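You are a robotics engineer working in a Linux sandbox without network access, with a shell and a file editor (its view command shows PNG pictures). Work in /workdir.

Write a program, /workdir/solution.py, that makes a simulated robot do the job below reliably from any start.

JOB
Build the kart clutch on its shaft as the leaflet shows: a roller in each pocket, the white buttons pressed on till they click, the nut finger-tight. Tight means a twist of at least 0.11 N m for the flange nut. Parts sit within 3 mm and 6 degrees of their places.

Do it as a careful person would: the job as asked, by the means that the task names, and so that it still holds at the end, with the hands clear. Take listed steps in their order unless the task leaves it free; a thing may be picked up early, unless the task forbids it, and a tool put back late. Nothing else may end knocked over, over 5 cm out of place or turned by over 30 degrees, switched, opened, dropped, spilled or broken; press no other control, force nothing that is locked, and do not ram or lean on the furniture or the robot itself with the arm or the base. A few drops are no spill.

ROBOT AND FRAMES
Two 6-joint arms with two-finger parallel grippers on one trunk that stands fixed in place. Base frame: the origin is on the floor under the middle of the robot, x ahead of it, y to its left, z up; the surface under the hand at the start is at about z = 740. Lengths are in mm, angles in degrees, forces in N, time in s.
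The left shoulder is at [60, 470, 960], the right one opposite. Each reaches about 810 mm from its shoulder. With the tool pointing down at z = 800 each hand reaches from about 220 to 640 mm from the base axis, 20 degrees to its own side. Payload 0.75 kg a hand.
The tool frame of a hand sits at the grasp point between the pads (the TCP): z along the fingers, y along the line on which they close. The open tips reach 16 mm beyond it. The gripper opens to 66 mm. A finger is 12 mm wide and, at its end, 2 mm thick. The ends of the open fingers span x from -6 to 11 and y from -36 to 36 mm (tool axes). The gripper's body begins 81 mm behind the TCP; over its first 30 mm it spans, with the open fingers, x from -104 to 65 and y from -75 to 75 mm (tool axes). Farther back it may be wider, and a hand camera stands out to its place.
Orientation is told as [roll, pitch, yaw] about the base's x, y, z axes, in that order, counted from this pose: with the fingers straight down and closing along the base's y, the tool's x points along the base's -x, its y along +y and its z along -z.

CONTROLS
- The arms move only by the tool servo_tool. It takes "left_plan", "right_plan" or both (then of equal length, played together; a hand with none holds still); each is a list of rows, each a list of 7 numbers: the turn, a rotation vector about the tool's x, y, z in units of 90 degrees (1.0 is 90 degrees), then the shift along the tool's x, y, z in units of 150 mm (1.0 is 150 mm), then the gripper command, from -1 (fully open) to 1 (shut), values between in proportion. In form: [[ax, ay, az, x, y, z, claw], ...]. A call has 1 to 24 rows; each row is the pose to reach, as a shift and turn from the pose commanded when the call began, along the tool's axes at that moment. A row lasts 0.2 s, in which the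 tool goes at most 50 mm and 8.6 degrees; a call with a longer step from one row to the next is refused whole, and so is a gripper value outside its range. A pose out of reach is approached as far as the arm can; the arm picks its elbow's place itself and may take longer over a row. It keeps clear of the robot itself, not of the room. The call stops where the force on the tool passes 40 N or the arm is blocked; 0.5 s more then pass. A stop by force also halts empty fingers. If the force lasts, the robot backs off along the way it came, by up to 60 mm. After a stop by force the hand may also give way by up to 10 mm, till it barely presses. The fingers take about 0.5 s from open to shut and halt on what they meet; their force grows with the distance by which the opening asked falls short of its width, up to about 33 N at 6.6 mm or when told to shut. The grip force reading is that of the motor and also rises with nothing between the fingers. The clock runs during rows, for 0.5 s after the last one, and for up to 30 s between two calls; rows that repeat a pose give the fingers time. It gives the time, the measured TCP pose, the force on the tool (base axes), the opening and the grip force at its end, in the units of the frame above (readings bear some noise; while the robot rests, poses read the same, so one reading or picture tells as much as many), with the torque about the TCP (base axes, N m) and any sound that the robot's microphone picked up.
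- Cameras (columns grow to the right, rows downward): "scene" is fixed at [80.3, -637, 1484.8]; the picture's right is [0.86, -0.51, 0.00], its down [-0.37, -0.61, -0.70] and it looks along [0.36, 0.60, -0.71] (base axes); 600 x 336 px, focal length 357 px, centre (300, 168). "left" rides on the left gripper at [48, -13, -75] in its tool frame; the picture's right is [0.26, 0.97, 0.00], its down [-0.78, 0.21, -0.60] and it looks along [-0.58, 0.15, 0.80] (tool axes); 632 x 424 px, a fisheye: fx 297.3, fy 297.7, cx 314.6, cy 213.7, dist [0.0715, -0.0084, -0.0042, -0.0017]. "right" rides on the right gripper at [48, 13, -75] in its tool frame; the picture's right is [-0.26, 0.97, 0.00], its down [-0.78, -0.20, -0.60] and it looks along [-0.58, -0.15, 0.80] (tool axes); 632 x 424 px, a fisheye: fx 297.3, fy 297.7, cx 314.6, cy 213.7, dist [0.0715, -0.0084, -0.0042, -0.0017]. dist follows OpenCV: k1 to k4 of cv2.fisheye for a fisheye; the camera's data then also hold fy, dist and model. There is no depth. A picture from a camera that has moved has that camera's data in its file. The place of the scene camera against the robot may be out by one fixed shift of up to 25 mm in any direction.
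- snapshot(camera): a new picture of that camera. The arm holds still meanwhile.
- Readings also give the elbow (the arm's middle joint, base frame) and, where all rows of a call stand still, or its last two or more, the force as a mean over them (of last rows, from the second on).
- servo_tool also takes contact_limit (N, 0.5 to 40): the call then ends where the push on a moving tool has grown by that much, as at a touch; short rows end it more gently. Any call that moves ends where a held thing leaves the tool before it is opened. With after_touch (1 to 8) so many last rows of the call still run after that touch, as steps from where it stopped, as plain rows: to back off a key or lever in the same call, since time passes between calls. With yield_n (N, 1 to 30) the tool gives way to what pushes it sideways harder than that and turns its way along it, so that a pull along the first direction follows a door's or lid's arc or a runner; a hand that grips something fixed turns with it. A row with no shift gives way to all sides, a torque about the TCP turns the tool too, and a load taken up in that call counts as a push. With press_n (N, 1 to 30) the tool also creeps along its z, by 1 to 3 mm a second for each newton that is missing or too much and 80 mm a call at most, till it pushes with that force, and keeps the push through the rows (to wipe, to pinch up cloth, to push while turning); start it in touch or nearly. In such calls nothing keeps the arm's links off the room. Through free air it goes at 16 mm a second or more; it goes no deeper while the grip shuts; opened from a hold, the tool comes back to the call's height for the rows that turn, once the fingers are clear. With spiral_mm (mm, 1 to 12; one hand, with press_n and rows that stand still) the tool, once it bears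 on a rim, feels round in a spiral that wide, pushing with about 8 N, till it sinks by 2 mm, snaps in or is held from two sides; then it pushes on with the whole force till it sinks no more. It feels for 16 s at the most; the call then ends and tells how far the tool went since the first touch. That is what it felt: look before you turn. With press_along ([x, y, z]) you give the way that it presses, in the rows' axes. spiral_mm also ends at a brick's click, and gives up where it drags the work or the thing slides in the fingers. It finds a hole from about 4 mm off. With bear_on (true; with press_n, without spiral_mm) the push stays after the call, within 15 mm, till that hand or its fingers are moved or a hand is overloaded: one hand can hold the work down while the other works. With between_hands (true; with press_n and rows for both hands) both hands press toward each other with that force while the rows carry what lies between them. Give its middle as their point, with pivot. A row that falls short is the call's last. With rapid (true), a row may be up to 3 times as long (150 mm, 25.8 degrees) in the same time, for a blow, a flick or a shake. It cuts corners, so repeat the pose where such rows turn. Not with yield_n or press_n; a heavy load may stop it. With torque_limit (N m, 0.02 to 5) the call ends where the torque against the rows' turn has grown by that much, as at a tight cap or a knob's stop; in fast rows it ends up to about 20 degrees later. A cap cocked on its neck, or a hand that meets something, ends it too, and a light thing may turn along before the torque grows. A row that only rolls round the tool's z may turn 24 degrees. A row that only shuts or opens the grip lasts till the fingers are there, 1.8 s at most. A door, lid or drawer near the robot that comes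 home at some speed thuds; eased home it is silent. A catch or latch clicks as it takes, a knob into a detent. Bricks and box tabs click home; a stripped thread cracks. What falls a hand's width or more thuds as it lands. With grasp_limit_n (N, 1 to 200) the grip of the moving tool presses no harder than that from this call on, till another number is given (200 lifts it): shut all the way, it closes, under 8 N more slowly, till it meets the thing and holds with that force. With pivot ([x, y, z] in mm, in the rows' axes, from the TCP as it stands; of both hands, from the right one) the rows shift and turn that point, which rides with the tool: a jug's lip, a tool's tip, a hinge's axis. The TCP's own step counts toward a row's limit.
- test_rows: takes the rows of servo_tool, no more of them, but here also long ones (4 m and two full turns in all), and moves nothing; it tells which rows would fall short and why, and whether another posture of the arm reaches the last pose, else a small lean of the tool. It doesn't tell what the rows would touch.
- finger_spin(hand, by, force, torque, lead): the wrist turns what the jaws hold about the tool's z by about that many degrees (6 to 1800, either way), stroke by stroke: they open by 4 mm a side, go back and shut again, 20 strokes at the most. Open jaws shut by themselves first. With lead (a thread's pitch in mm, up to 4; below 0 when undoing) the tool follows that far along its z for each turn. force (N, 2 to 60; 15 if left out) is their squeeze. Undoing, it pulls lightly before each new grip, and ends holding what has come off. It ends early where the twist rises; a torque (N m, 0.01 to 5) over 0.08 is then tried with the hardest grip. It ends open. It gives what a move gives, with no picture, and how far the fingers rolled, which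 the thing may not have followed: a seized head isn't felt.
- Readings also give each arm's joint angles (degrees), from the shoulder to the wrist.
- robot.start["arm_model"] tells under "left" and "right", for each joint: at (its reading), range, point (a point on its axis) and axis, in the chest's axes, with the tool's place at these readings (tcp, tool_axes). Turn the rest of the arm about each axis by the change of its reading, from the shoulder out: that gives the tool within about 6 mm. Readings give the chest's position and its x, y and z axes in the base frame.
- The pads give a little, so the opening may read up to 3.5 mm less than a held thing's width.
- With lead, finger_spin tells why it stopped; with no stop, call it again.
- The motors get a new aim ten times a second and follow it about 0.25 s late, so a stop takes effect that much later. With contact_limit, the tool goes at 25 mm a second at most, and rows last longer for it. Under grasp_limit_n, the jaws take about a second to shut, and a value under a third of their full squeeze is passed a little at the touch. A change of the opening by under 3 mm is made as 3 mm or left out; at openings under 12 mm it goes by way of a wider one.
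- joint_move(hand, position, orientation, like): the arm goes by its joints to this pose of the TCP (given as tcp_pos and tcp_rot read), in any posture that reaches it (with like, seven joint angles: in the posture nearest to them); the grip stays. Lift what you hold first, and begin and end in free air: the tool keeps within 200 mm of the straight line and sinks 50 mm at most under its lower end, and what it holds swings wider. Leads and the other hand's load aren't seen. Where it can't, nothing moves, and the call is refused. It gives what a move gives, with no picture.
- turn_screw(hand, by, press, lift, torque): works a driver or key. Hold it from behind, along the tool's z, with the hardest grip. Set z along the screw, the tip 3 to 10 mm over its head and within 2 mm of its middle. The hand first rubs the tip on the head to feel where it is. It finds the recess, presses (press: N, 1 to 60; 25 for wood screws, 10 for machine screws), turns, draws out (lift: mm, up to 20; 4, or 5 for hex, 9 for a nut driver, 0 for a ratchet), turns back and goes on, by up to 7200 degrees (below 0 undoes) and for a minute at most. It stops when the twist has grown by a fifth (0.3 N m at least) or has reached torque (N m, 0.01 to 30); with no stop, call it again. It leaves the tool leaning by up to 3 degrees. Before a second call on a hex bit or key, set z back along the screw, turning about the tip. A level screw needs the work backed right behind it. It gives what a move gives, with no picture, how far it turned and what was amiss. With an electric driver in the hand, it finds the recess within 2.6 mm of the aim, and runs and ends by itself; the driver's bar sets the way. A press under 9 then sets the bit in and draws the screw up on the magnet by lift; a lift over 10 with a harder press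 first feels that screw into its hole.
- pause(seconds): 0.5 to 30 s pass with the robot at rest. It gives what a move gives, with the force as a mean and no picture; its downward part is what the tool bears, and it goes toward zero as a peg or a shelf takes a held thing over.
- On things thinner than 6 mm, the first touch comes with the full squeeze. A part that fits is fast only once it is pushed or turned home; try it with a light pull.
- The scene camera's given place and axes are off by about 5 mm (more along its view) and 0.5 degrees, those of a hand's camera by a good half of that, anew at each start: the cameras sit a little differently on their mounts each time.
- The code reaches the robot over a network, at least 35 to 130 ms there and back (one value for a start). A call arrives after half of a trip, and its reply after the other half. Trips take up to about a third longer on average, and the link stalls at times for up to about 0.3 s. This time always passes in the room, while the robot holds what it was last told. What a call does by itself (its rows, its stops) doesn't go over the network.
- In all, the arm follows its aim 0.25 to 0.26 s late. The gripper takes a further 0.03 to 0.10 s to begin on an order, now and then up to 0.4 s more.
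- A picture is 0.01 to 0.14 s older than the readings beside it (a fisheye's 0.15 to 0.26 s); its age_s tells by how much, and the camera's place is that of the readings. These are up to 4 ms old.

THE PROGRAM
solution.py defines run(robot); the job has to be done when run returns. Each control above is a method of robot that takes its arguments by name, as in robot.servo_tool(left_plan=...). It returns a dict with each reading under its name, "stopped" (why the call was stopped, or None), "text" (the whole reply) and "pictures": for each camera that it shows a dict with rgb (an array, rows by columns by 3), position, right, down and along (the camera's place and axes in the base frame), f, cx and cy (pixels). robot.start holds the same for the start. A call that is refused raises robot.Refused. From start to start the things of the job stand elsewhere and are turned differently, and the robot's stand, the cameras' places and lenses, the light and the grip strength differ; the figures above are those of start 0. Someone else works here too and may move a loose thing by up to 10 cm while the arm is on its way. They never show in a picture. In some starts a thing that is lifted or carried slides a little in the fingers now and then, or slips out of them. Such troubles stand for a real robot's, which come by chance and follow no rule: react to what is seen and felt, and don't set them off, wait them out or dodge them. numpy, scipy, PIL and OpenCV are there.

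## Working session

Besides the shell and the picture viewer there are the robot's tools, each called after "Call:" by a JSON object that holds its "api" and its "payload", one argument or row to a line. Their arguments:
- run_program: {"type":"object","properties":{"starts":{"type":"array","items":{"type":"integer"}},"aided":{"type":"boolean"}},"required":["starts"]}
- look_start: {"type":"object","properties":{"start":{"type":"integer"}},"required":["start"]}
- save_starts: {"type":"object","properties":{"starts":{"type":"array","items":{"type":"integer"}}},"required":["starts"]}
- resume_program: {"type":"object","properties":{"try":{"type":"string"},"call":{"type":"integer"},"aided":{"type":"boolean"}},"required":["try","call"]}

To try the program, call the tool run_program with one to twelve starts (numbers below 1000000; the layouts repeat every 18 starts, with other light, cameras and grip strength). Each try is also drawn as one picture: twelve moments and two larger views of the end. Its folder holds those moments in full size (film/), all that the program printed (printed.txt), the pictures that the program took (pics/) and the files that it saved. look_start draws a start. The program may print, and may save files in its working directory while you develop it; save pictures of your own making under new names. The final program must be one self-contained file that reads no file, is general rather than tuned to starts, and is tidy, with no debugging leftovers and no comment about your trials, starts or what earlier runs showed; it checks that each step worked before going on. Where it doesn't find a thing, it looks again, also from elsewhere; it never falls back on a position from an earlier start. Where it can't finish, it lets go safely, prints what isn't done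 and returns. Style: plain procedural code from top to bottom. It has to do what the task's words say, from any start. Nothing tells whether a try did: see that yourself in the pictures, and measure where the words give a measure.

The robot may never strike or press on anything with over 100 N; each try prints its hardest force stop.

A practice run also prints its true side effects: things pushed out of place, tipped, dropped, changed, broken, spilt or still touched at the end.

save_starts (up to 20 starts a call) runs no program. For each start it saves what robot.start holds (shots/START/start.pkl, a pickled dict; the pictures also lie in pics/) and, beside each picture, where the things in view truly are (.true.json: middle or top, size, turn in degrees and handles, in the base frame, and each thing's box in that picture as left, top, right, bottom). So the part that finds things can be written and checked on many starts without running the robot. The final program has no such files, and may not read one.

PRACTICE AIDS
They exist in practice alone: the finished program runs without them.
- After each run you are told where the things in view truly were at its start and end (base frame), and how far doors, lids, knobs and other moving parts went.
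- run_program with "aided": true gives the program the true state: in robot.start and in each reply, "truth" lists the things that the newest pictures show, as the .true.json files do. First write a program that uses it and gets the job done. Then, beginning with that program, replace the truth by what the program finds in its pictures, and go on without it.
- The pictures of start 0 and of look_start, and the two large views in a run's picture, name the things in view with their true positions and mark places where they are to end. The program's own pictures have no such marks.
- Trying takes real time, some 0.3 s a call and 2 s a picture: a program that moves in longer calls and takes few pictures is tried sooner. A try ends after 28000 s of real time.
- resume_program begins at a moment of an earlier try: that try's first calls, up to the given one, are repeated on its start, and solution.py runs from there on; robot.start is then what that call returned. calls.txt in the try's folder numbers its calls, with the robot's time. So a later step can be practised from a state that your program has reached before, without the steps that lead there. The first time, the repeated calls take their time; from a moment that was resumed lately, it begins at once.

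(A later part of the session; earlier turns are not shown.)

```bash
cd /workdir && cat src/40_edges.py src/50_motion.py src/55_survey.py
```

```text
# ---------------------------------------------------------------- shapes of the parts
# An outline is an array of short 3D strokes: [..., n, (point, direction), xyz].

def circle(radius, z, centre=(0, 0)):
    angles = np.linspace(0, 2 * np.pi, int(12 + 1.5 * radius), endpoint=False)
    out = np.c_[np.cos(angles), np.sin(angles), 0 * angles]
    return np.stack([radius * out + [centre[0], centre[1], z], np.cross(UP, out)], 1)


def segment(a, b):
    a, b = np.array(a, float), np.array(b, float)
    count = int(np.clip(np.linalg.norm(b - a) / 2, 2, 14))
    points = a + np.outer((np.arange(count) + 0.5) / count, b - a)
    return np.stack([points, np.tile(unit(b - a), (count, 1))], 1)


def repeated(strokes, angles):
    return np.vstack([np.vstack(strokes) @ rot_z(angle).T for angle in angles])


POST_RADIUS, POCKET_RADIUS = 41.6, 34.2
POSTS, POCKETS = (30, 150, 270), range(0, 360, 60)

# A part's own z is its axis. Cones are (radius, z, radius, z) of an outer face; rims are
# (radius, z, side it is seen from); marks are further strokes on the upper side.
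SHAPES = {
    'collar': {'cones': [(8.5, 31, 8.5, 60), (22, 16.5, 22, 28.5)], 'rims': [(21.5, 29.3, 1)]},
    'spacer': {'cones': [(15.9, 0.8, 15.9, 9.2)],
               'rims': [(15.8, 9.4, 1), (9.1, 9.7, 1), (15.8, 0.6, -1), (9.1, 0.3, -1)]},
    'fixed sheave': {'cones': [(52, 0, 52, 2), (12, 20, 12, 58)], 'rims': [(52, 2, 1), (11.7, 58, 1), (9, 58, 1)]},
    'idler': {'cones': [(16.9, 0.8, 16.9, 13.2)],
              'rims': [(16.8, 13.4, 1), (12.9, 13.6, 1), (16.8, 0.6, -1), (12.9, 0.4, -1)]},
    'sliding sheave': {
        'cones': [], 'rims': [(52, 21.5, 1), (49, 21.5, 1), (16.5, 32, 1), (12.9, 32, 1)],
        'marks': np.vstack([repeated([segment((24, y, 22), (47, y, 22)) for y in (-10.4, -8.65, 8.65, 10.4)], POCKETS),
                            repeated([circle(4.75, 23.5, (POST_RADIUS, 0)), circle(2.4, 33.5, (POST_RADIUS, 0))],
                                     POSTS)])},
    'roller': {'cones': [(8.8, -6, 8.8, 6)], 'rims': [(8.8, 6, 1), (8.8, -6, -1), (5.5, 6, 1), (5.5, -6, -1)]},
    'button': {'cones': [(6.5, -10.2, 6.5, -1.3), (6.5, -1.3, 6.5, 8), (6.5, 8, 4.5, 10.5)],
               'rims': [(4.5, 10.5, 1), (6.2, -10.5, -1), (2.8, -9.5, -1)]},
    'ramp plate': {
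        'cones': [], 'rims': [(49.7, 4, 1), (14.7, 16, 1), (9.3, 16, 1)],
        'marks': repeated([segment((34, -7.5, 4), (34, 7.5, 4)), segment((34, 7.5, 4), (49, 7.5, 4)),
                           segment((34, -7.5, 4), (49, -7.5, 4))], POSTS)},
    'washer': {'cones': [(15.9, 0.6, 15.9, 4.4)], 'rims': [(15.8, 4.5, 1), (6.6, 4.7, 1)]},
    'nut': {'cones': [(12.5, 0, 12.5, 2)], 'rims': [(12.5, 2, 1), (6, 14, 1), (12.5, 0, -1), (6, 0, -1)],
            'marks': repeated([segment((9, -5.2, 14), (9, 5.2, 14))], POCKETS)}}


def outline_of(kind, eye):
    """The strokes of a part that show from an eye given in the part's own axes."""
    shape, level = SHAPES[kind], unit(at_height(eye, 0))
    strokes = [circle(radius, z) for radius, z, side in shape['rims'] if (eye[2] - z) * side > 0]
    if 'marks' in shape and eye[2] > 20:
        strokes.append(shape['marks'])
    for low_radius, low, high_radius, high in shape['cones']:
        aside = np.degrees(np.arccos(min(low_radius / np.hypot(eye[0], eye[1]), 1)))
        for side in (-1, 1):
            out = rot_z(side * aside) @ level
            strokes.append(segment(low_radius * out + low * UP, high_radius * out + high * UP))
        for radius, z, far in ((low_radius, low, eye[2] > low), (high_radius, high, eye[2] < high)):
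            ring = circle(radius, z)
            if far:
                strokes.append(ring[ring[:, 0] @ level > radius * np.cos(np.radians(aside))])
    return np.vstack(strokes)


# ---------------------------------------------------------------- fitting outlines to pictures

def posed(outline, positions, turns):
    """An outline at several poses."""
    strokes = np.einsum('nij,skj->nski', turns, outline, optimize=True)
    strokes[:, :, 0] += positions[:, None]
    return strokes


def edge_field(view, points, sigma, tinted):
    """Colour gradient products of a picture round some points, and that patch's corner; `tinted` ignores shadows."""
    pixels, size = project(view, points).reshape(-1, 2), np.array(view['clear'].shape[::-1])
    low = np.clip(pixels.min(0) - 20, 0, size - 20).astype(int)
    high = np.clip(pixels.max(0) + 20, low + 20, size).astype(int)
    patch = np.s_[low[1]:high[1], low[0]:high[0]]
    image = blur(np.sqrt(view['rgb'][patch].astype(np.float32) + 4), sigma)
    if tinted:
        wood = unit(np.sqrt(wood_colour(view) + 4)).astype(np.float32)
        image = 1.6 * (image - 0.92 * (image @ wood)[..., None] * wood)
    dx, dy = (cv2.Sobel(image, cv2.CV_32F, k, 1 - k, scale=sigma / 8) for k in (1, 0))
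    return np.dstack([(a * b).sum(2) for a, b in ((dx, dx), (dx, dy), (dy, dy))] + [view['clear'][patch]]), low


def edge_support(view, outline, positions, turns, sigma, tinted):
    """For each pose, how clearly the picture has edges along an outline, and how many strokes are in view."""
    field, corner = edge_field(view, posed(outline[::7], positions[:200], turns[:200])[:, :, 0], sigma, tinted)
    sums = []
    for batch in np.array_split(np.arange(len(positions)), 1 + len(positions) * len(outline) // 40000):
        strokes = posed(outline, positions[batch], turns[batch])
        pixels = project(view, strokes[:, :, 0])
        along = unit(project(view, strokes[:, :, 0] + 0.2 * strokes[:, :, 1]) - pixels)
        xx, xy, yy, shown = np.moveaxis(sample(field, pixels - corner), -1, 0)
        across = xx * along[..., 1] ** 2 - 2 * xy * along[..., 0] * along[..., 1] + yy * along[..., 0] ** 2
        strength = np.maximum(across, 0) / np.sqrt(xx + yy + 1e-6) * (across / (xx + yy + 1e-6))
        sums.append(np.sum([shown * strength / (strength + 0.5), shown], -1))
    return np.hstack(sums)


def fit_pose(views, kind, position, turn, shifts, twists=(), stiffness=0.0, tinted=False):
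    """Search the pose at which a part's outline lies best on the pictures' edges.

    `shifts` and `twists` are the vectors (mm, degrees) by which it may be off; `tinted` asks for its hue too.
    Gives the position, the turn and the mean support of the strokes in view.
    """
    moves = np.array([np.r_[v, 0, 0, 0] for v in shifts] + [np.r_[0, 0, 0, v] for v in twists]).reshape(-1, 6)
    outlines = [outline_of(kind, (view['eye'] - position) @ turn) for view in views]

    def poses(amounts):
        steps = amounts @ moves
        return position + steps[:, :3], Rotation.from_rotvec(steps[:, 3:], degrees=True).as_matrix() @ turn

    def support(amounts, sigma):
        positions, turns = poses(amounts)
        sums = sum(edge_support(view, outline, positions, turns, sigma, tinted)
                   for view, outline in zip(views, outlines))
        hue = np.max([likeness(view, kind, positions, turns) for view in views], axis=0) if tinted else 1
        return hue * sums[0] / np.maximum(sums[1], max(20, 0.9 * sums[1].mean()))

    chance = np.random.default_rng(0)
    amounts = chance.uniform(-1, 1, (600 * len(moves), len(moves)))
    for sigma in (2.4, 2.4, 1.5, 1.5, 0.9, 0.9, 0.9, 0.9):
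        scores = support(amounts, sigma) - stiffness * (amounts ** 2).sum(1)
        best = amounts[np.argsort(-scores)[:4 + 3 * len(moves)]]
        scatter = chance.normal(size=(40 * len(moves), len(best))) @ (best - best[0]) * (1.3 / np.sqrt(len(best)))
        scatter += chance.normal(size=scatter.shape) * 0.008 * sigma
        amounts = np.vstack([best, np.clip(best[0] + scatter, -1, 1)])
    positions, turns = poses(best[:1])
    return positions[0], turns[0], support(best[:1], 0.9)[0]


# ---------------------------------------------------------------- moving the arms
# Each joint rests short of its aim by a bias, a sag and a friction band. These are
# learnt from the readings and added to the aims.

JOINT_LOW = np.array([-150, -60, 20, -160, 16, -168])
JOINT_HIGH = np.array([150, 69, 160, 160, 122, 168])
LAG_START = np.array([[0, 0, 0.28], [0, -0.11, 0.55], [0, -0.08, 0.5],
                      [0, -0.5, 0.17], [0, -0.6, 0.17], [0, 0, 0.4]])
LAG_LEEWAY = np.array([0.4, 0.8, 1.0, 0.6, 0.8, 0.5])
GIVE = np.array([0.25, 0.25, 0.18, 1.15, 1.4, 1.15])  # degrees for each N m
HELD = {'left': None, 'right': None}
HEARD = []


def take_readings(reply):
    for hand in HANDS:
        ARM[hand].update(q=read_joints(hand, reply), listed=reply[hand + '_joint angles'], width=reply[hand + '_width'],
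                         force=np.array(reply.get(hand + '_mean force', reply[hand + '_contact_force'])))
    HEARD.append(str(reply.get('heard', '')))
    return reply


def pose(hand):
    return true_tool(hand, ARM[hand]['q'])


def bearing(hand):
    """How hard the hand presses down on something, in N."""
    return ARM[hand]['force'][2] + 9.8 * LOAD[hand]


def strain(q):
    """How near joint vectors come to the joints' ends; infinite beyond them."""
    margins = np.minimum(q - JOINT_LOW, JOINT_HIGH - q) / [30, 15, 35, 30, 20, 30]
    return np.where(margins.min(-1) > 0, (np.maximum(1 - margins, 0) ** 2).sum(-1), np.inf)


def lag_terms(hand, q, ways):
    return np.c_[np.ones(6), weight_torque(hand, q), ways]


def aim_for(hand, q, ways=np.zeros(6)):
    """The aim that brings the joints to q when they arrive moving in the given ways."""
    return q + (ARM[hand]['lag'] * lag_terms(hand, q, ways)).sum(1)


def learn_lag(hand, wanted, ways):
    """Kalman step on the lag of each joint that was meant to move."""
    arm = ARM[hand]
    for k, terms in enumerate(lag_terms(hand, wanted, ways)):
        if ways[k]:
            doubt = arm['doubt'][k] + np.diag([0.08, 0, 0.03]) ** 2
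            gain = doubt @ terms / (terms @ doubt @ terms + 0.09 ** 2)
            change = arm['lag'][k] + gain * np.clip(wanted[k] - arm['q'][k], -0.6, 0.6) - LAG_START[k]
            arm['lag'][k] = LAG_START[k] + np.clip(change, -LAG_LEEWAY[k], LAG_LEEWAY[k])
            arm['doubt'][k] = doubt - np.outer(gain, terms @ doubt)


def reset_aim(robot, hand):
    """Give the arm an absolute aim where it stands, since a stop leaves its aim in doubt."""
    aim = aim_for(hand, ARM[hand]['q'])
    tip, tool = forward(hand, aim)
    angles = Rotation.from_matrix(tool @ TOOL_DOWN.T).as_euler('xyz', degrees=True)
    take_readings(robot.joint_move(hand=hand, position=tip.tolist(), orientation=angles.tolist(),
                                   like=list(ARM[hand]['listed'])))
    ARM[hand].update(aim=aim, astray=False)


def step_size(hand, a, b):
    """The step between two joint vectors as a share of the longest row."""
    (tip_a, tool_a), (tip_b, tool_b) = forward(hand, a), forward(hand, b)
    return max(np.linalg.norm(tip_b - tip_a) / 48, np.linalg.norm(rotvec(tool_a.T @ tool_b)) / 8.3)


def play(robot, hand, aims, **options):
    """Send joint aims as rows; tells whether they all ran as asked."""
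    arm = ARM[hand]
    aims = np.clip(aims, JOINT_LOW - 5, JOINT_HIGH + 0.8)
    rows = []
    for before, aim in zip([arm['aim']] + list(aims), aims):
        rows += list(np.linspace(before, aim, int(step_size(hand, before, aim) * 1.1) + 2)[1:])
    for batch in np.array_split(rows, -(-len(rows) // 24)):
        tip, tool = forward(hand, arm['aim'])
        plan = [[*rotvec(tool.T @ turn) / 90, *tool.T @ (place - tip) / 150, arm['claw']]
                for place, turn in (forward(hand, aim) for aim in batch)]
        reply = take_readings(robot.servo_tool(**{hand + '_plan': plan}, **options))
        arm['aim'] = batch[-1]
        for halted in HANDS if reply['stopped'] else ():
            ARM[halted].update(aim=aim_for(halted, ARM[halted]['q']), astray=True)
        short = 'out of reach' in reply['text']
        if short:
            reset_aim(robot, hand)
        if HELD[hand] and arm['width'] < 7:
            thing, HELD[hand], LOAD[hand] = HELD[hand], None, 0.0
            thing.update(position=pose(hand)[0], fitted=False, lost=True)
            raise RuntimeError('the %s slipped out of the fingers' % thing['kind'])
        if short or reply['stopped']:
            return False
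    return True


def follow(robot, hand, path, pace=0.7, free=True, **options):
    """Move smoothly through joint readings; `free` says that nothing should be touched on the way."""
    path = np.array([ARM[hand]['q']] + list(path))
    lengths = np.cumsum([0] + [step_size(hand, a, b) + np.abs(b - a).max() / 30 + 1e-6
                               for a, b in zip(path, path[1:])])
    ramp = np.arange(1.0, int(lengths[-1] / pace) + 5)
    speeds = np.minimum(1, np.minimum(ramp / 3, ramp[::-1] / 4))
    marks = lengths[-1] * np.cumsum(speeds) / speeds.sum()
    wanted = np.array([np.interp(marks, lengths, joint) for joint in path.T]).T
    steps = np.diff(wanted, axis=0, prepend=path[:1])
    ways = np.sign(steps) * (np.abs(steps) > 1e-4)
    aims = [aim_for(hand, q, way) for q, way in zip(wanted, ways)]
    done = play(robot, hand, aims + aims[-1:] * 5, **options)
    if free and not done:
        raise RuntimeError('the %s arm was held up on its way' % hand)
    if done and np.isfinite(strain(path[-1])) and bearing(hand) < 8:
        learn_lag(hand, path[-1], ways[-1] if free else ways[-1] * [0, -1 < bearing(hand) < 3, 0, 0, 0, 0])
    return done


def bear_down(robot, hand, point, q, force):
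    """Aim so that a point of the tool, resting at these joint readings, pushes straight down."""
    slopes = jacobian(hand, q + ARM[hand]['offset'])
    levers = np.degrees(slopes[2]) + np.cross(slopes[3:].T, true_tool(hand, q)[1] @ point)[:, 2]
    bends = -force * levers / 1000 * GIVE
    aim = aim_for(hand, q, np.clip(bends / 0.3, -1, 1)) + bends
    return play(robot, hand, np.linspace(ARM[hand]['aim'], aim, 4)[[1, 2, 3, 3, 3, 3]])


def rest(robot, hand, rows=2):
    """Let the joints sit in the middle of their friction."""
    return play(robot, hand, [aim_for(hand, ARM[hand]['q'])] * rows)


def nudged(hand, q, point, shift, twist=0.0, joints=(1, 3, 4, 5)):
    """Joint readings that shift a point of the tool and twist it about the vertical, by these joints."""
    joints, q = list(joints), q.copy()
    tip, start = true_tool(hand, q)
    goal = tip + start @ point + shift
    weights = np.array([1, 1, 1 if 1 in joints else 0.02, 1])
    for _ in range(3):
        tip, tool = true_tool(hand, q)
        slopes = jacobian(hand, q + ARM[hand]['offset'])
        slopes[:3] += np.radians(np.cross(slopes[3:].T, tool @ point).T)
        slopes = slopes[[0, 1, 2, 5]][:, joints] * weights[:, None]
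        error = np.r_[goal - tip - tool @ point, twist - rotvec(tool @ start.T)[2]] * weights
        q[joints] += np.linalg.solve(slopes.T @ slopes + 0.01 * np.eye(len(joints)), slopes.T @ error)
    return q


def set_grip(robot, hand, width):
    """Open the fingers to a width, or shut them with 0."""
    ARM[hand]['claw'] = float(np.clip(1 - width / 33, -1, 1))
    rest(robot, hand, 5)
    return ARM[hand]['width']


def wake_arms(robot):
    take_readings(robot.start)
    for hand in HANDS:
        learn_lens(hand, robot.start)
        spread = np.abs(LAG_START) * 0.25 + [0.1, 0, 0]
        ARM[hand].update(claw=-1.0, lag=LAG_START.copy(), doubt=np.array([np.diag(s ** 2) for s in spread]))
    for hand in HANDS:
        reset_aim(robot, hand)


# ---------------------------------------------------------------- looking round

SURVEY = np.array([[27, 41, 46, 21, 86, -109], [2, 23, 72, -21, 84, -89], [8, 28, 70, -17, 118, -12],
                   [0, 32, 60, 14, 118, 21], [18, 32, 62, 18, 117, 2], [35, 38, 47, 17, 77, 90],
                   [45, 32, 66, -10, 62, 40], [11, -7, 112, 17, 89, 7]], float)
PARKED = np.array([0.0, -10, 100, 0, 90, 0])


def sided(hand, q):
    """The right arm's joint vector mirrored for the left."""
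    return q * MIRROR if hand == 'left' else q


PARK = {hand: sided(hand, PARKED) for hand in HANDS}


def look(robot, hand):
    rest(robot, hand)
    picture = robot.snapshot(camera=hand)['pictures'][hand]
    view = locate({'hand': hand, 'q': ARM[hand]['q'], 'width': ARM[hand]['width'], 'rgb': picture['rgb']})
    view['clear'] = clear_of_fingers(view)
    return view


def survey(robot, swing=0):
    """Pictures of the whole bench from both hands, the arms swung by this angle."""
    views = []
    for hand in HANDS:
        ARM[hand]['claw'] = -1.0
        follow(robot, hand, [PARK[hand]])
    for hand in HANDS:
        for q in SURVEY + [swing, 0, 0, 0, 0, 0]:
            follow(robot, hand, [sided(hand, q)])
            views.append(look(robot, hand))
        follow(robot, hand, [PARK[hand]])
    return views


def masked(view, points):
    """The picture without what these points enclose."""
    hidden = np.zeros_like(view['clear'])
    cv2.fillConvexPoly(hidden, cv2.convexHull(project(view, points).round().astype(np.int32)), 1)
    return dict({key: view[key] for key in ('hand', 'rgb', 'eye', 'axes')},
                clear=view['clear'] * (1 - cv2.dilate(hidden, disc(3))))
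```

```bash
cd /workdir && cat src/60_find.py
```

```text
# ---------------------------------------------------------------- finding the parts
# A tint is a colour's lightness, redness and yellowness against the bench's wood.

LEVEL = np.eye(3)[:2]

# count, radius and height as it stands, lowest and highest tint, and the ring that has this tint
KINDS = {
    'ramp plate': (1, 50, 16, (-2, -2, -3), (2, -0.15, -0.6), (16, 46)),
    'sliding sheave': (1, 52, 34, (-1.2, -0.32, -0.62), (1, -0.05, -0.2), (14, 49)),
    'fixed sheave': (1, 52, 58, (-1.2, -0.2, 0.12), (1, 0.13, 2), (14, 49)),
    'roller': (6, 9, 13, (-2, -3, -0.45), (1, -0.28, 2), (0, 7)),
    'idler': (1, 17, 14, (-2, 0.13, 0.05), (1, 2, 2), (12, 17)),
    'spacer': (1, 16, 10, (-3, -0.3, -0.7), (-0.3, 0.04, -0.05), (9, 15.5)),
    'washer': (1, 16, 5, (-0.35, -0.3, -0.62), (1, 0, -0.14), (7.5, 15)),
    'nut': (1, 12.5, 14, (-2, -0.15, 0.14), (1, 0.15, 2), (5, 12)),
    'button': (3, 6.5, 21, (-0.05, -0.3, -0.62), (1, 0, -0.13), (0, 7))}
ROLLING = ('roller', 'button')
# The tilts of its axis at which a part can come to rest, the usual one first.
TILTS = {'spacer': (0, 90), 'idler': (0, 90), 'roller': (90, 0), 'button': (90, 0, 180), 'nut': (0, 106, 180)}
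ROBOT_FRONT, RACK_HEIGHT = 175, 8
JIG_TINT, JIG_SIZE, JIG_HEIGHT = ((-1.3, 0.0, -0.6), (0.1, 0.5, -0.08)), np.array([128, 148]), 16
BOLT = np.array([55, 65])
THINGS = []
WORK = {'mistaken': [], 'rests': [], 'failed': [], 'beyond reach': 0}


def wood_colour(view):
    """The wood's colour in a picture, judged by its hue in this camera's other pictures."""
    if 'wood' not in view:
        top, seen = top_view(view, level_grid((200, -600), (680, 560), TABLE, 4.0), 0.3)
        colours = top[seen] if seen.sum() > 100 else view['rgb'][view['clear'] > 0].astype(np.float32)
        known = ARM[view['hand']].get('wood', np.median(colours, axis=0))
        tints = tint_of(colours, known)
        alike = (np.abs(tints) < [0.6, 0.08, 0.14]).all(1)
        view['wood'] = np.median(colours[alike], axis=0) if alike.sum() > 100 else known
    return view['wood']


def tint_of(colours, wood):
    logs = np.log(colours + 10) - np.log(wood + 10)
    return logs @ np.array([[2, 2, 2], [6, -6, 0], [3, 3, -6]], np.float32).T / 6


def tint_map(views, grid):
    """Median tint of a level grid over several pictures, and where any of them shows it."""
    layers = np.full((len(views),) + grid.shape, np.nan, np.float32)
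    for layer, view in zip(layers, views):
        top, seen = top_view(view, grid, 0.4)
        layer[seen] = tint_of(top[seen], wood_colour(view))
    layers.sort(axis=0)
    count = np.isfinite(layers[..., :1]).sum(0, keepdims=True)
    tints = np.nan_to_num(sum(np.take_along_axis(layers, k, 0)[0] for k in ((count - 1) // 2, count // 2)) / 2)
    seen = count[0, ..., 0] > 0
    wood = ((np.abs(tints) < [0.45, 0.09, 0.18]).all(2) & seen).astype(np.float32)
    size = (int(130 / (grid[1, 0, 0] - grid[0, 0, 0])),) * 2
    drift = cv2.blur(tints * wood[..., None], size) / (cv2.blur(wood, size)[..., None] + 0.03)
    return (tints - drift) * seen[..., None], seen


def within(tints, low, high):
    """How surely each tint lies between two others (0 to 1)."""
    margin = np.minimum(tints - np.float32(low), np.float32(high) - tints) / np.float32([0.2, 0.07, 0.1])
    return np.clip(0.5 + margin.min(-1), 0, 1)


def blob_scores(tints, grid, kind, inner, outer):
    """How much each place of a map looks like the middle of a ring with a part's tint."""
    step = grid[1, 0, 0] - grid[0, 0, 0]
    span = np.arange(-int((outer + 14) / step), int((outer + 14) / step) + 1) * step
    radii = np.hypot(span[:, None], span)
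    body, around = (radii >= inner) & (radii <= outer), (radii > outer + 6) & (radii < outer + 14)
    kernel = (body / body.sum() - around / around.sum()).astype(np.float32)
    return cv2.filter2D(within(tints, *KINDS[kind][3:5]), -1, kernel)


def lying(yaw):
    """Axes of a part that lies with its own axis pointing to this azimuth."""
    return rot_z(yaw) @ rot_y(90)


def is_lying(turn):
    return abs(turn[2, 2]) < 0.7


def tilt_of(turn):
    return np.degrees(np.arccos(np.clip(turn[2, 2], -1, 1)))


def tumbled(thing):
    """Whether a part on the bench rests in another way than the usual one."""
    return not thing['fitted'] and abs(tilt_of(thing['turn']) - TILTS.get(thing['kind'], [0])[0]) > 45


def foot_of(kind):
    return {'roller': -6.5, 'button': -10.5}.get(kind, 0.0)


def hull_of(kind):
    radius, height = KINDS[kind][1:3]
    rings = (radius, 0), (radius / 2, 0), (9 if kind == 'nut' else min(radius, 17), height)
    return np.vstack([circle(ring, foot_of(kind) + z)[:, 0] for ring, z in rings])


def middle_of(thing):
    return thing['position'] + thing['turn'][:, 2] * (foot_of(thing['kind']) + KINDS[thing['kind']][2] / 2)


def top_of(thing):
    return thing['position'][2] + (hull_of(thing['kind']) @ thing['turn'][2]).max()


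def rest_pose(kind, place, turn):
    """The pose of a part with this turn that touches the level of a place, its middle over that place."""
    middle = turn[:, 2] * (foot_of(kind) + KINDS[kind][2] / 2)
    return place - at_height(middle, (hull_of(kind) @ turn[2]).min()), turn


def nearest_views(views, point, count):
    """The pictures that show a point from nearest."""
    showing = [view for view in views if sample(view['clear'], project(view, point)[None, None])[0, 0]]
    return sorted(showing, key=lambda view: np.linalg.norm(view['eye'] - point))[:count]


def hole_depth(view, position, turn):
    """How much darker the middle of a button's nearer end is than the ring round it; None if no end shows."""
    facing = unit(view['eye'] - position) @ turn[:, 2]
    span = np.linspace(-2, 2, 9)
    spots = lattice(span, span, [10.5 * np.sign(facing)])[:, None] + np.vstack([circle(1, 0), circle(4.3, 0)])[:, 0]
    pixels = project(view, position + spots @ turn.T)
    if abs(facing) < 0.4 or sample(view['clear'], pixels, cv2.INTER_NEAREST).mean() < 0.7:
        return None
    grey = np.log(sample(view['rgb'].astype(np.float32), pixels).mean(2) + 10)
    return (np.sort(grey[:, 13:])[:, 2] - grey[:, :13].mean(1)).max()


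def likeness(view, kind, positions, turns):
    """How much of a part has the part's hue in a picture (0 to 1), at one or many poses."""
    _, radius, height, low, high, (inner, outer) = KINDS[kind]
    if kind in ROLLING and is_lying(turns.reshape(-1, 3, 3)[0]):
        spots = np.tile(circle(3, radius * 0.8)[::2, 0], (4, 1))
        spots = spots + np.linspace(4 - height / 2, height / 2 - 4, 4).repeat(8)[:, None] * turns[..., None, :, 2]
    else:
        top = {'fixed sheave': 6, 'sliding sheave': 18, 'ramp plate': 4, 'nut': 8, 'roller': 4, 'button': 0}
        ring = 7.3 if kind == 'roller' else (inner + outer) / 2
        spots = circle(ring, top.get(kind, height))[:, 0] @ turns.swapaxes(-1, -2)
    pixels = project(view, positions[..., None, :] + spots)
    shown = sample(view['clear'], pixels, cv2.INTER_NEAREST)
    tints = tint_of(sample(view['rgb'], pixels).astype(np.float32), wood_colour(view))
    return (shown * within(tints, (-9,) + low[1:], (9,) + high[1:])).sum(-1) / np.maximum(shown.sum(-1), 4)


def postures(kind, place, stray):
    """The poses in which a part may rest at a place; a stray one may have tumbled."""
    floors = [TABLE + JIG_HEIGHT * (np.abs(place - WORK['axis'])[:2] < JIG_SIZE / 2).all()]
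    if kind == 'roller':
        racked = any(gap(place, rest_place) < 15 for rest_place in WORK['rests'])
        floors = [floors[0], floors[0] + RACK_HEIGHT][racked and not stray:]
    yaws = (0, 90) if kind == 'roller' else (0, 90, 180, 270)
    return [rest_pose(kind, at_height(place, floor), rot_z(yaw) @ rot_y(tilt)) for floor in floors
            for tilt in TILTS.get(kind, [0])[:3 if stray else 1] for yaw in (yaws if tilt % 180 else [0])]


def twists_for(kind, turn, angle):
    """The turn about the vertical that a picture can tell for a part."""
    return [angle * UP] if is_lying(turn) or 'marks' in SHAPES[kind] else []


def size_up(views, kind, place, stray):
    """Fit a part that was spotted near a place."""
    views = nearest_views(views, place, 4)
    doubt = 14 if kind == 'sliding sheave' else 7
    fits = [fit_pose(views, kind, position, turn, doubt * LEVEL, twists_for(kind, turn, 60), tinted=kind in ROLLING)
            for position, turn in postures(kind, place, stray) if views]
    position, turn, support = max(fits, key=lambda fit: fit[2], default=(place, np.eye(3), 0))
    return {'kind': kind, 'position': position, 'turn': turn, 'support': support,
            'fitted': False, 'lost': False, 'stray': stray}


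def spot(views, scores, grid, kind, count, stray):
    """The likeliest parts of a kind at the peaks of a map of scores."""
    found = []
    for _ in range(count + 3):
        if scores.max() < 0.22:
            break
        place = grid.reshape(-1, 3)[scores.argmax()]
        thing = size_up(views, kind, place, stray)
        doubts = sum(gap(place, other) < 15 for other in WORK['mistaken'])
        thing['score'] = scores.max() * thing['support'] * 0.6 ** doubts
        dbg('   spot', kind, thing['position'], tilt_of(thing['turn']), scores.max(), thing['support'])
        found += [thing] if outside(middle_of(thing), THINGS + found, 2) else []
        scores[np.linalg.norm(grid - place, axis=2) < 2 * KINDS[kind][1] + 6] = 0
    return [thing for thing in sorted(found, key=lambda thing: -thing['score'])[:count] if thing['score'] > 0.24]


def outside(places, things, margin=4):
    """Which of some places none of these things covers."""
    free = np.ones(places.shape[:-1], bool)
    for thing in things:
        free &= np.linalg.norm((places - middle_of(thing))[..., :2], axis=-1) > KINDS[thing['kind']][1] + margin
    return free


def find_jig(views, tints, grid):
    """Find the shaft, and mark the leaflet and what else stands behind the jig."""
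    step = grid[1, 0, 0] - grid[0, 0, 0]
    scores = cv2.blur(within(tints, *JIG_TINT), tuple((JIG_SIZE[::-1] / step).astype(int).tolist()))
    place = at_height(grid.reshape(-1, 3)[scores.argmax()], TABLE)
    views = nearest_views(views, place + 30 * UP, 6)
    WORK['axis'], _, support = fit_pose(views, 'collar', place, np.eye(3), 14 * LEVEL)
    paper = ((tints[..., 2] < -0.13) & (grid[..., 0] > place[0] + 80)).astype(np.uint8)
    _, labels, boxes, _ = cv2.connectedComponentsWithStats(cv2.morphologyEx(paper, cv2.MORPH_OPEN, disc(3 / step)))
    WORK['leaflet'] = np.zeros(grid.shape[:2], np.uint8)
    for label, (left, _, wide, _, _) in enumerate(boxes):
        if label and 200 < wide * step < 800 and left > 0:
            points = np.argwhere(labels == label)[:, ::-1]
            behind = np.c_[points[:, 0], np.full(len(points), len(grid))]
            cv2.fillConvexPoly(WORK['leaflet'], cv2.convexHull(np.vstack([points, behind])), 1)
    return scores.max() > 0.45 and support > 0.25


def find_bench(views):
    """Find the jig and the part of the bench on which things may lie; tells whether that worked."""
    for hand in HANDS:
        ARM[hand]['wood'] = np.median([wood_colour(view) for view in views if view['hand'] == hand], axis=0)
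    grid = level_grid(BENCH_LOW, BENCH_HIGH, TABLE + 8, MAP_STEP)
    tints, seen = tint_map(views, grid)
    if not find_jig(views, tints, grid):
        return False
    wood = ((np.abs(tints) < [0.6, 0.1, 0.18]).all(2) & seen).astype(np.uint8)
    _, labels, boxes, _ = cv2.connectedComponentsWithStats(cv2.morphologyEx(wood, cv2.MORPH_OPEN, disc(6)))
    left, _, wide, _, _ = boxes[1 + boxes[1:, 4].argmax()]
    bench = (WORK['leaflet'] == 0) & (grid[..., 0] > ROBOT_FRONT + 6)
    bench[:, :left + 4] = bench[:, left + wide - 4:] = False
    offsets = np.abs(grid - WORK['axis'])[..., :2]
    WORK['free'] = bench & (offsets > JIG_SIZE / 2).any(2)
    WORK['open'] = bench & (np.linalg.norm(offsets, axis=2) > 34) & (np.linalg.norm(offsets - BOLT, axis=2) > 14)
    return True


def find_parts(views, near=None, stray=False):
    """Add to THINGS those missing parts that the pictures show; stray ones may lie anyhow, also on the jig."""
    grid = level_grid(BENCH_LOW, BENCH_HIGH, TABLE + 8, MAP_STEP)
    low, high = (tint_map(views, grid + z * UP)[0] for z in (0, 12))
    area = WORK['open' if stray else 'free'] & (near is None or np.linalg.norm((grid - near)[..., :2], axis=2) < 190)
    for kind in KINDS:
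        missing = KINDS[kind][0] - sum(thing['kind'] == kind for thing in THINGS)
        if missing > 0:
            scores = blob_scores(high if kind == 'roller' else low, grid, kind, *KINDS[kind][5])
            if stray and kind in TILTS:
                scores = np.maximum(scores, 0.9 * blob_scores(low if kind == 'roller' else high, grid, kind, 0, 7))
            if kind in ('nut', 'idler', 'spacer'):  # the shade of the robot's base has their tint
                scores[grid[..., 0] < ROBOT_FRONT + 24] *= 0.6
            THINGS.extend(spot(views, scores * (area & outside(grid, THINGS)), grid, kind, missing, stray))
    racked = [thing['position'] for thing in loose('roller') if abs(thing['position'][2] - TABLE - RACK_HEIGHT - 9) < 1]
    if len(racked) > 2:
        WORK['rests'] += [place for place in racked if all(gap(place, known) > 8 for known in WORK['rests'])]


def loose(kind):
    return [thing for thing in THINGS if thing['kind'] == kind and not thing['fitted'] and not thing['lost']]


def fitted(kind):
    return [thing for thing in THINGS if thing['kind'] == kind and thing['fitted']]
```

```bash
cd /workdir && cat src/65_plan.py
```

```text
# ---------------------------------------------------------------- room for the hand

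# The large parts as stacks of discs: (radius, top).
DISCS = {'fixed sheave': [(52, 6), (30, 12), (12, 58)], 'sliding sheave': [(52, 20), (16.5, 32)],
         'ramp plate': [(50, 4), (15, 16)]}
SHAFT_TOP = 126.0


def raise_disc(heights, centre, radius, top):
    mask = np.zeros(heights.shape, np.uint8)
    cell = (np.asarray(centre[:2]) - BENCH_LOW) / MAP_STEP * 8
    cv2.circle(mask, (int(cell[1]), int(cell[0])), int(radius / MAP_STEP * 8), 1, -1, shift=3)
    np.maximum(heights, np.float32(top) * mask, out=heights)


def map_ground():
    """Heights of what stays put: bench, robot, leaflet, jig and shaft."""
    grid = level_grid(BENCH_LOW, BENCH_HIGH, TABLE, MAP_STEP)
    depth = cv2.distanceTransform(WORK['leaflet'], cv2.DIST_L2, 3) * MAP_STEP
    heights = np.minimum(TABLE + (10 + 2 * depth) * (depth > 0), TABLE + 270).astype(np.float32)
    heights[(np.abs(grid - WORK['axis'])[..., :2] <= JIG_SIZE / 2).all(2)] = TABLE + JIG_HEIGHT
    for bolt in lattice((-BOLT[0], BOLT[0]), (-BOLT[1], BOLT[1]), (0,)):
        raise_disc(heights, WORK['axis'] + bolt, 8, TABLE + 22)
    heights[grid[..., 0] < ROBOT_FRONT] = TABLE + 95
    sides = grid[WORK['free'], 1]
    heights[(grid[..., 1] < sides.min() - 50) | (grid[..., 1] > sides.max() + 50)] = TABLE + 200
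    raise_disc(heights, WORK['axis'], 22, TABLE + 30)
    raise_disc(heights, WORK['axis'], 8.5, TABLE + SHAFT_TOP)
    WORK['ground'] = heights


def on_shaft(thing):
    return thing['kind'] in STAGES and gap(thing['position'], WORK['axis']) < 20


def post_places(sheave, z):
    return [sheave['position'] + sheave['turn'] @ (POST_RADIUS * heading(angle) + z * UP) for angle in POSTS]


def height_maps(without=None, built=False):
    """How high things stand over the bench: closely for the fingers, widely for the rest of the hand."""
    heights = WORK['ground'].copy()
    if built:
        raise_disc(heights, WORK['axis'], 56, TABLE + 118)
    for place in [(a + b) / 2 for a in WORK['rests'] for b in WORK['rests'] if gap(a, b) < 110]:
        raise_disc(heights, place, 26, TABLE + 12)
    for thing in THINGS:
        kind, position = thing['kind'], thing['position']
        if kind == 'sliding sheave' and all(thing is not held for held in HELD.values()):
            for post in post_places(thing, 33.5):
                raise_disc(heights, post, 2.5, post[2])
        if thing is without or thing['lost']:
            continue
        for radius, top in DISCS.get(kind, []):
            raise_disc(heights, position, radius, position[2] + top)
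        if kind not in DISCS:
            long = kind == 'button' and is_lying(thing['turn'])
            raise_disc(heights, middle_of(thing), KINDS[kind][1] + 4 * long, top_of(thing) + 4 * long)
    return heights, cv2.dilate(heights, disc(5))


def room_under(heights, points):
    """The least height of each set of points over a height map."""
    cells = np.clip(((points[..., :2] - BENCH_LOW) / MAP_STEP + 0.5).astype(int), 0, np.array(heights.shape) - 1)
    return (points[..., 2] - heights[cells[..., 0], cells[..., 1]]).min(-1)


def both_fingers(width):
    return np.vstack([finger_points(width, side) for side in (-1, 1)])


def pose_costs(hand, positions, turns, widths, rise, maps):
    """How awkward tool poses are, entered from `rise` above; infinite where they can't be taken."""
    costs = 2 * (1 + turns[:, 2, 2] + sum(strain(rough_joints(hand, positions + h * UP, turns)) for h in (0, rise)))
    able = np.isfinite(costs)
    room = room_under(maps[1], positions[able, None] + HAND_BODY @ turns[able].transpose(0, 2, 1))
    costs[able] += np.where(room > 5, np.maximum((22 - room) / 17, 0) ** 2, np.inf)
    able = np.isfinite(costs)
    fingers = both_fingers(0) + widths[able, None, None] * (both_fingers(1) - both_fingers(0))
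    points = positions[able, None] + fingers @ turns[able].transpose(0, 2, 1)
    costs[able] += np.where(room_under(maps[0], points) > -1.5, 0, np.inf) + 0.4 * (room_under(maps[1], points) < -1.5)
    costs[able] += 2 * ((points[..., 0] < ROBOT_FRONT + 14) & (points[..., 2] > TABLE + 38)).any(1)
    sight_line = np.linspace(FINGER_TIP, mount(hand)[0], 9)[2:6] @ turns[able].transpose(0, 2, 1)
    costs[able] += 1.5 * (room_under(maps[1], positions[able, None] + sight_line) < 13 - rise)
    for tried_hand, position, turn in WORK['failed']:
        alike = (np.linalg.norm(positions - position, axis=1) < 20) & ((turns * turn).sum((1, 2)) > 2.9)
        costs += 1.5 * alike * (tried_hand == hand)
    return costs


# ---------------------------------------------------------------- choosing grips
# A grip is the tool's place and axes in the part's own axes, the width between the pads, and a risk.

# width between the pads, and how high over the part's foot the finger tips end
UPRIGHT_GRIP = {'spacer': (32, 2), 'fixed sheave': (24, 34), 'idler': (34, 3), 'sliding sheave': (33, 23.5),
                'ramp plate': (29.5, 5.5), 'washer': (32, 0), 'nut': (18, 6)}
LEANS = (-35, -25, -10, 0, 10, 20, 28, 35, 40, 45, 50)
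SLACK = 7.0


def grip_at(thing, point, facing, lean, width, risk=0.0, tilt=0.0):
    """The grip whose fingers' lowest corner is level with a point and whose pads close over it."""
    turn = rot(tilt * heading(facing)) @ tool_turn(facing, lean)
    aside = 5 * np.clip(lean / 55, -1, 1)
    lift = (5 - abs(aside)) * abs(np.sin(np.radians(lean))) + (width + SLACK) / 2 * abs(np.sin(np.radians(tilt)))
    aside -= FINGER_TIP[0] * (thing['kind'] == 'nut')
    position = point + lift * UP - turn @ (FINGER_TIP + [aside, 0, 0])
    return {'place': (position - thing['position']) @ thing['turn'], 'turn': thing['turn'].T @ turn,
            'width': width, 'risk': risk}


def final_grips(thing):
    """The grips on a part, as it lies, that serve to fit it."""
    kind, middle, axis = thing['kind'], thing['position'], thing['turn'][:, 2]
    if kind == 'roller':
        return [grip_at(thing, middle - 1.5 * UP, azimuth(axis) + turn, lean, 13) for turn in (90, 270) for lean in LEANS]
    if kind == 'button':
        return [grip_at(thing, middle + 3 * axis - 5 * UP, azimuth(-axis), lean, 13) for lean in LEANS if lean > 30]
    (width, height), yaw = UPRIGHT_GRIP[kind], azimuth(thing['turn'][:, 0])
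    turns, most = (range(30, 360, 60), 20) if kind == 'nut' else (range(0, 360, 15), 90)
    return [grip_at(thing, middle + height * UP, yaw + turn, lean, width)
            for turn in turns for lean in LEANS if abs(lean) <= most]


def other_grips(thing):
    """Further grips, good enough to carry a part to a better place."""
    kind, middle, axis = thing['kind'], thing['position'], thing['turn'][:, 2]
    if kind == 'nut':
        return [grip_at(thing, middle + 5 * UP, azimuth(thing['turn'][:, 0]) + turn, lean,
                        *((18, 0.7) if turn % 60 == 30 else (21, 1.5))) for turn in range(0, 360, 10) for lean in LEANS]
    if kind == 'button':
        return [grip_at(thing, middle + shift * axis - 5 * UP, azimuth(axis) + turn, lean,
                        round(np.abs(heading(turn)) @ [13, 21, 0]),
                        0.7 + abs(heading(2 * turn)[1]) + abs(shift) / 6 + abs(tilt) / 12, tilt)
                for turn in range(0, 360, 10) for lean in LEANS for tilt in (-12, 0, 12)
                for shift in ((-5, 0, 5) if abs(wrap(turn, 180)) <= 30 else (0,))]
    return []


def tool_for(grip, position, turn):
    """The tool's pose when a part in this grip has that pose."""
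    return position + turn @ grip['place'], turn @ grip['turn']


def grip_costs(grips, poses, rise, maps):
    """Costs by hand, pose of the part and grip."""
    positions, turns = (np.array(values) for values in zip(*poses))
    places = positions[:, None] + np.array([grip['place'] for grip in grips]) @ turns.transpose(0, 2, 1)
    tools = turns[:, None] @ np.array([grip['turn'] for grip in grips])
    widths = np.tile([grip['width'] + SLACK for grip in grips], len(poses))
    batches = np.array_split(np.arange(len(widths)), 1 + len(widths) // 1500)
    costs = [pose_costs(hand, places.reshape(-1, 3)[batch], tools.reshape(-1, 3, 3)[batch], widths[batch], rise, maps)
             for hand in HANDS for batch in batches]
    return np.hstack(costs).reshape(2, len(poses), len(grips))


def twist_costs(grips, poses, angle, maps):
    """Costs by hand, pose and grip of turning a part by an angle about the vertical."""
    return np.max([grip_costs(grips, [(position, rot_z(part) @ turn) for position, turn in poses], 0, maps)
                   for part in np.linspace(0, angle, abs(angle) // 15 + 1)], axis=0)


def seat_costs(thing, grips, seats, maps):
    """Costs by hand, seat and grip of fitting a part."""
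    if thing['kind'] in ROLLING:
        heights = maps[0].copy()
        raise_disc(heights, WORK['axis'], 14, TABLE + SHAFT_TOP + 3)
        return grip_costs(grips, seats, 25, (heights, maps[1]))
    costs = grip_costs(grips, seats, TABLE + SHAFT_TOP + 12 - seats[0][0][2], maps)
    if thing['kind'] == 'nut':
        costs += twist_costs(grips, seats, -60, maps) + [25 * (1 + grip['turn'][2, 2]) for grip in grips]
    return costs


def resting(thing, place=(0, 0), yaw=0):
    """The part as it would rest on the bench at a place, in the usual way."""
    turn = rot_z(yaw) @ rot_y(TILTS.get(thing['kind'], [0])[0])
    return dict(thing, position=rest_pose(thing['kind'], at_height(place, TABLE), turn)[0], turn=turn)


def free_places(thing, maps):
    """Places of the bench with room to put a part down and take it again."""
    bare = (maps[0] <= TABLE) & WORK['free']
    room = cv2.distanceTransform(bare.astype(np.uint8), cv2.DIST_L2, 3) * MAP_STEP
    places = level_grid(BENCH_LOW, BENCH_HIGH, TABLE, MAP_STEP)[::20, ::20]
    wanted = max(KINDS[thing['kind']][1] + 18, 42)
    return places[(room[::20, ::20] > wanted) & (places[..., 0] > 250) & (places[..., 0] < 560)
                  & (np.abs(places[..., 1]) < 380)]


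def taking_costs(thing, grips, maps):
    return grip_costs(grips, [(thing['position'], thing['turn'])], 25, maps) + [grip['risk'] for grip in grips]


def snug_grip(hand, button, facing, heights):
    """The slanted grip on a lying button that keeps farthest from the joints' ends, the shaft and the ground."""
    middle, axis = button['position'], button['turn'][:, 2]
    rail = lattice(np.linspace(-22, 22, 7), np.linspace(-75, 75, 21), np.linspace(-102, -76, 4))
    shell = np.vstack([HAND_BODY, rail, both_fingers(19)])

    def grip_for(shift, askew, lean, tilt):
        point = middle + shift * axis - (13 + SLACK) / 2 * abs(np.sin(np.radians(tilt))) * UP
        return dict(grip_at(button, point, facing + askew, lean, 13, 2.0, tilt), width=11, snug=True)

    def leeway(values):
        position, turn = tool_for(grip_for(*values), middle, button['turn'])
        q, points = joints_for(hand, position, turn), position + shell @ turn.T
        from_shaft = np.linalg.norm((points - WORK['axis'])[points[:, 2] < TABLE + SHAFT_TOP + 2, :2], axis=1) - 8.5
        spare = 1 + np.minimum(q - JOINT_LOW, JOINT_HIGH - q).min()
        return min(3 * spare, 15 * spare + 10, from_shaft.min(initial=99), room_under(heights, points) + 1)

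    best = differential_evolution(lambda values: -leeway(values), [(-7.5, 7.5), (-22, 22), (-35, 55), (-34, 34)],
                                  seed=0, maxiter=45, popsize=12, polish=False)
    dbg('snug', hand, best.x, -best.fun)
    return grip_for(*best.x), -best.fun


def snug_grips(button, maps):
    """Grips and their costs for a button that lies where no ordinary grip has room."""
    hand, facing = nearer_hand(button['position']), azimuth(button['turn'][:, 2])
    grips, leeways = zip(*(snug_grip(hand, button, facing + side, maps[0]) for side in (0, 180)))
    costs = np.full((2, 1, 2), np.inf)
    costs[HANDS.index(hand), 0] = [8 - leeway if leeway > -2 else np.inf for leeway in leeways]
    return grips, costs


def best_plan(costs, grips, goals, move):
    hand, goal, grip = np.unravel_index(costs.argmin(), costs.shape)
    return {'cost': costs.min(), 'hand': HANDS[hand], 'grip': grips[grip], 'goal': goals[goal], 'move': move}


def plan_direct(thing, seats):
    """The cheapest way to bring a part straight to one of its seats."""
    maps, grips = height_maps(thing), final_grips(thing)
    return best_plan(taking_costs(thing, grips, maps) + seat_costs(thing, grips, seats, maps), grips, seats, 'fit')


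def bench_stops(thing, turn, maps):
    """Poses in which a part could be put down on the bench, tilted as in this turn."""
    poses = [rest_pose(thing['kind'], np.zeros(3), rot_z(yaw) @ turn) for yaw in range(0, 360, 30)]
    places = list(free_places(thing, maps)) or [at_height(thing['position'], TABLE)]
    return [(place + position, stop_turn) for place in places for position, stop_turn in poses]


def plan_detour(thing, seats):
    """The cheapest way to bring a part to a place on the bench from which it can go to a seat."""
    maps, later, grips = height_maps(thing), height_maps(thing, built=True), final_grips(thing) + other_grips(thing)
    take = taking_costs(thing, grips, maps)
    if thing['kind'] == 'button' and np.isinf(take.min()):
        grips, take = snug_grips(thing, maps)
    best = np.argsort(take.min((0, 1)))[:40]
    grips, take = [grips[k] for k in best], take[..., best]
    stops = bench_stops(thing, resting(thing)['turn'], maps)
    again = final_grips(resting(thing))
    again = again[::1 if len(again) < 50 else 5]
    onward = grip_costs(again, stops, 25, later) + seat_costs(thing, again, seats, maps).min(1, keepdims=True)
    costs = 0.6 * (take + grip_costs(grips, stops, 25, maps)) + onward.min((0, 2))[:, None] + 1.5
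    return best_plan(costs, grips, stops, 'shift')


def plan_tipping(thing, wanted):
    """The cheapest way to tip a part toward a wanted tilt and put it down again."""
    kind, turn, maps = thing['kind'], thing['turn'], height_maps(thing)
    facings = azimuth(turn[:, 2]) + np.array([0, 180]) if is_lying(turn) else range(0, 360, 30)
    grips = [grip_at(thing, middle_of(thing) - 3 * UP, facing, lean, 2 * KINDS[kind][1], 0.5)
             for facing in facings for lean in range(-45, 56, 10)]
    take, plans = taking_costs(thing, grips, maps), []
    for k in np.argsort(take.min((0, 1)))[:80]:
        for angle in (-90, -70, -56, 56, 70, 90):
            tipped = turn @ rot(angle * grips[k]['turn'][:, 1])
            if abs(tilt_of(tipped) - wanted) < abs(tilt_of(turn) - wanted) - 45:
                stops = bench_stops(thing, tipped, maps)
                costs = take[..., k, None] + grip_costs(grips[k:k + 1], stops, 25, maps) + (90 - abs(angle)) / 25
                plans.append(best_plan(costs, grips[k:k + 1], stops, 'shift'))
    return min(plans, key=lambda plan: plan['cost'])


def plan_move(thing, seats, detour=False):
    """The next move for a part: straight to a seat, to a better place, or back onto its usual side."""
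    if tumbled(thing):
        return plan_tipping(thing, TILTS[thing['kind']][0])
    plans = [] if detour else [plan_direct(thing, seats)]
    if detour or plans[0]['cost'] >= 3:
        plans.append(plan_detour(thing, seats))
    return min(plans, key=lambda plan: plan['cost'])


def in_shadow(thing):
    """Whether the finished clutch would make a part much harder to take."""
    grips = final_grips(thing) + other_grips(thing)
    now, later = (taking_costs(thing, grips, height_maps(thing, built)).min() for built in (False, True))
    return later > now + 1 or np.isinf(later)
```

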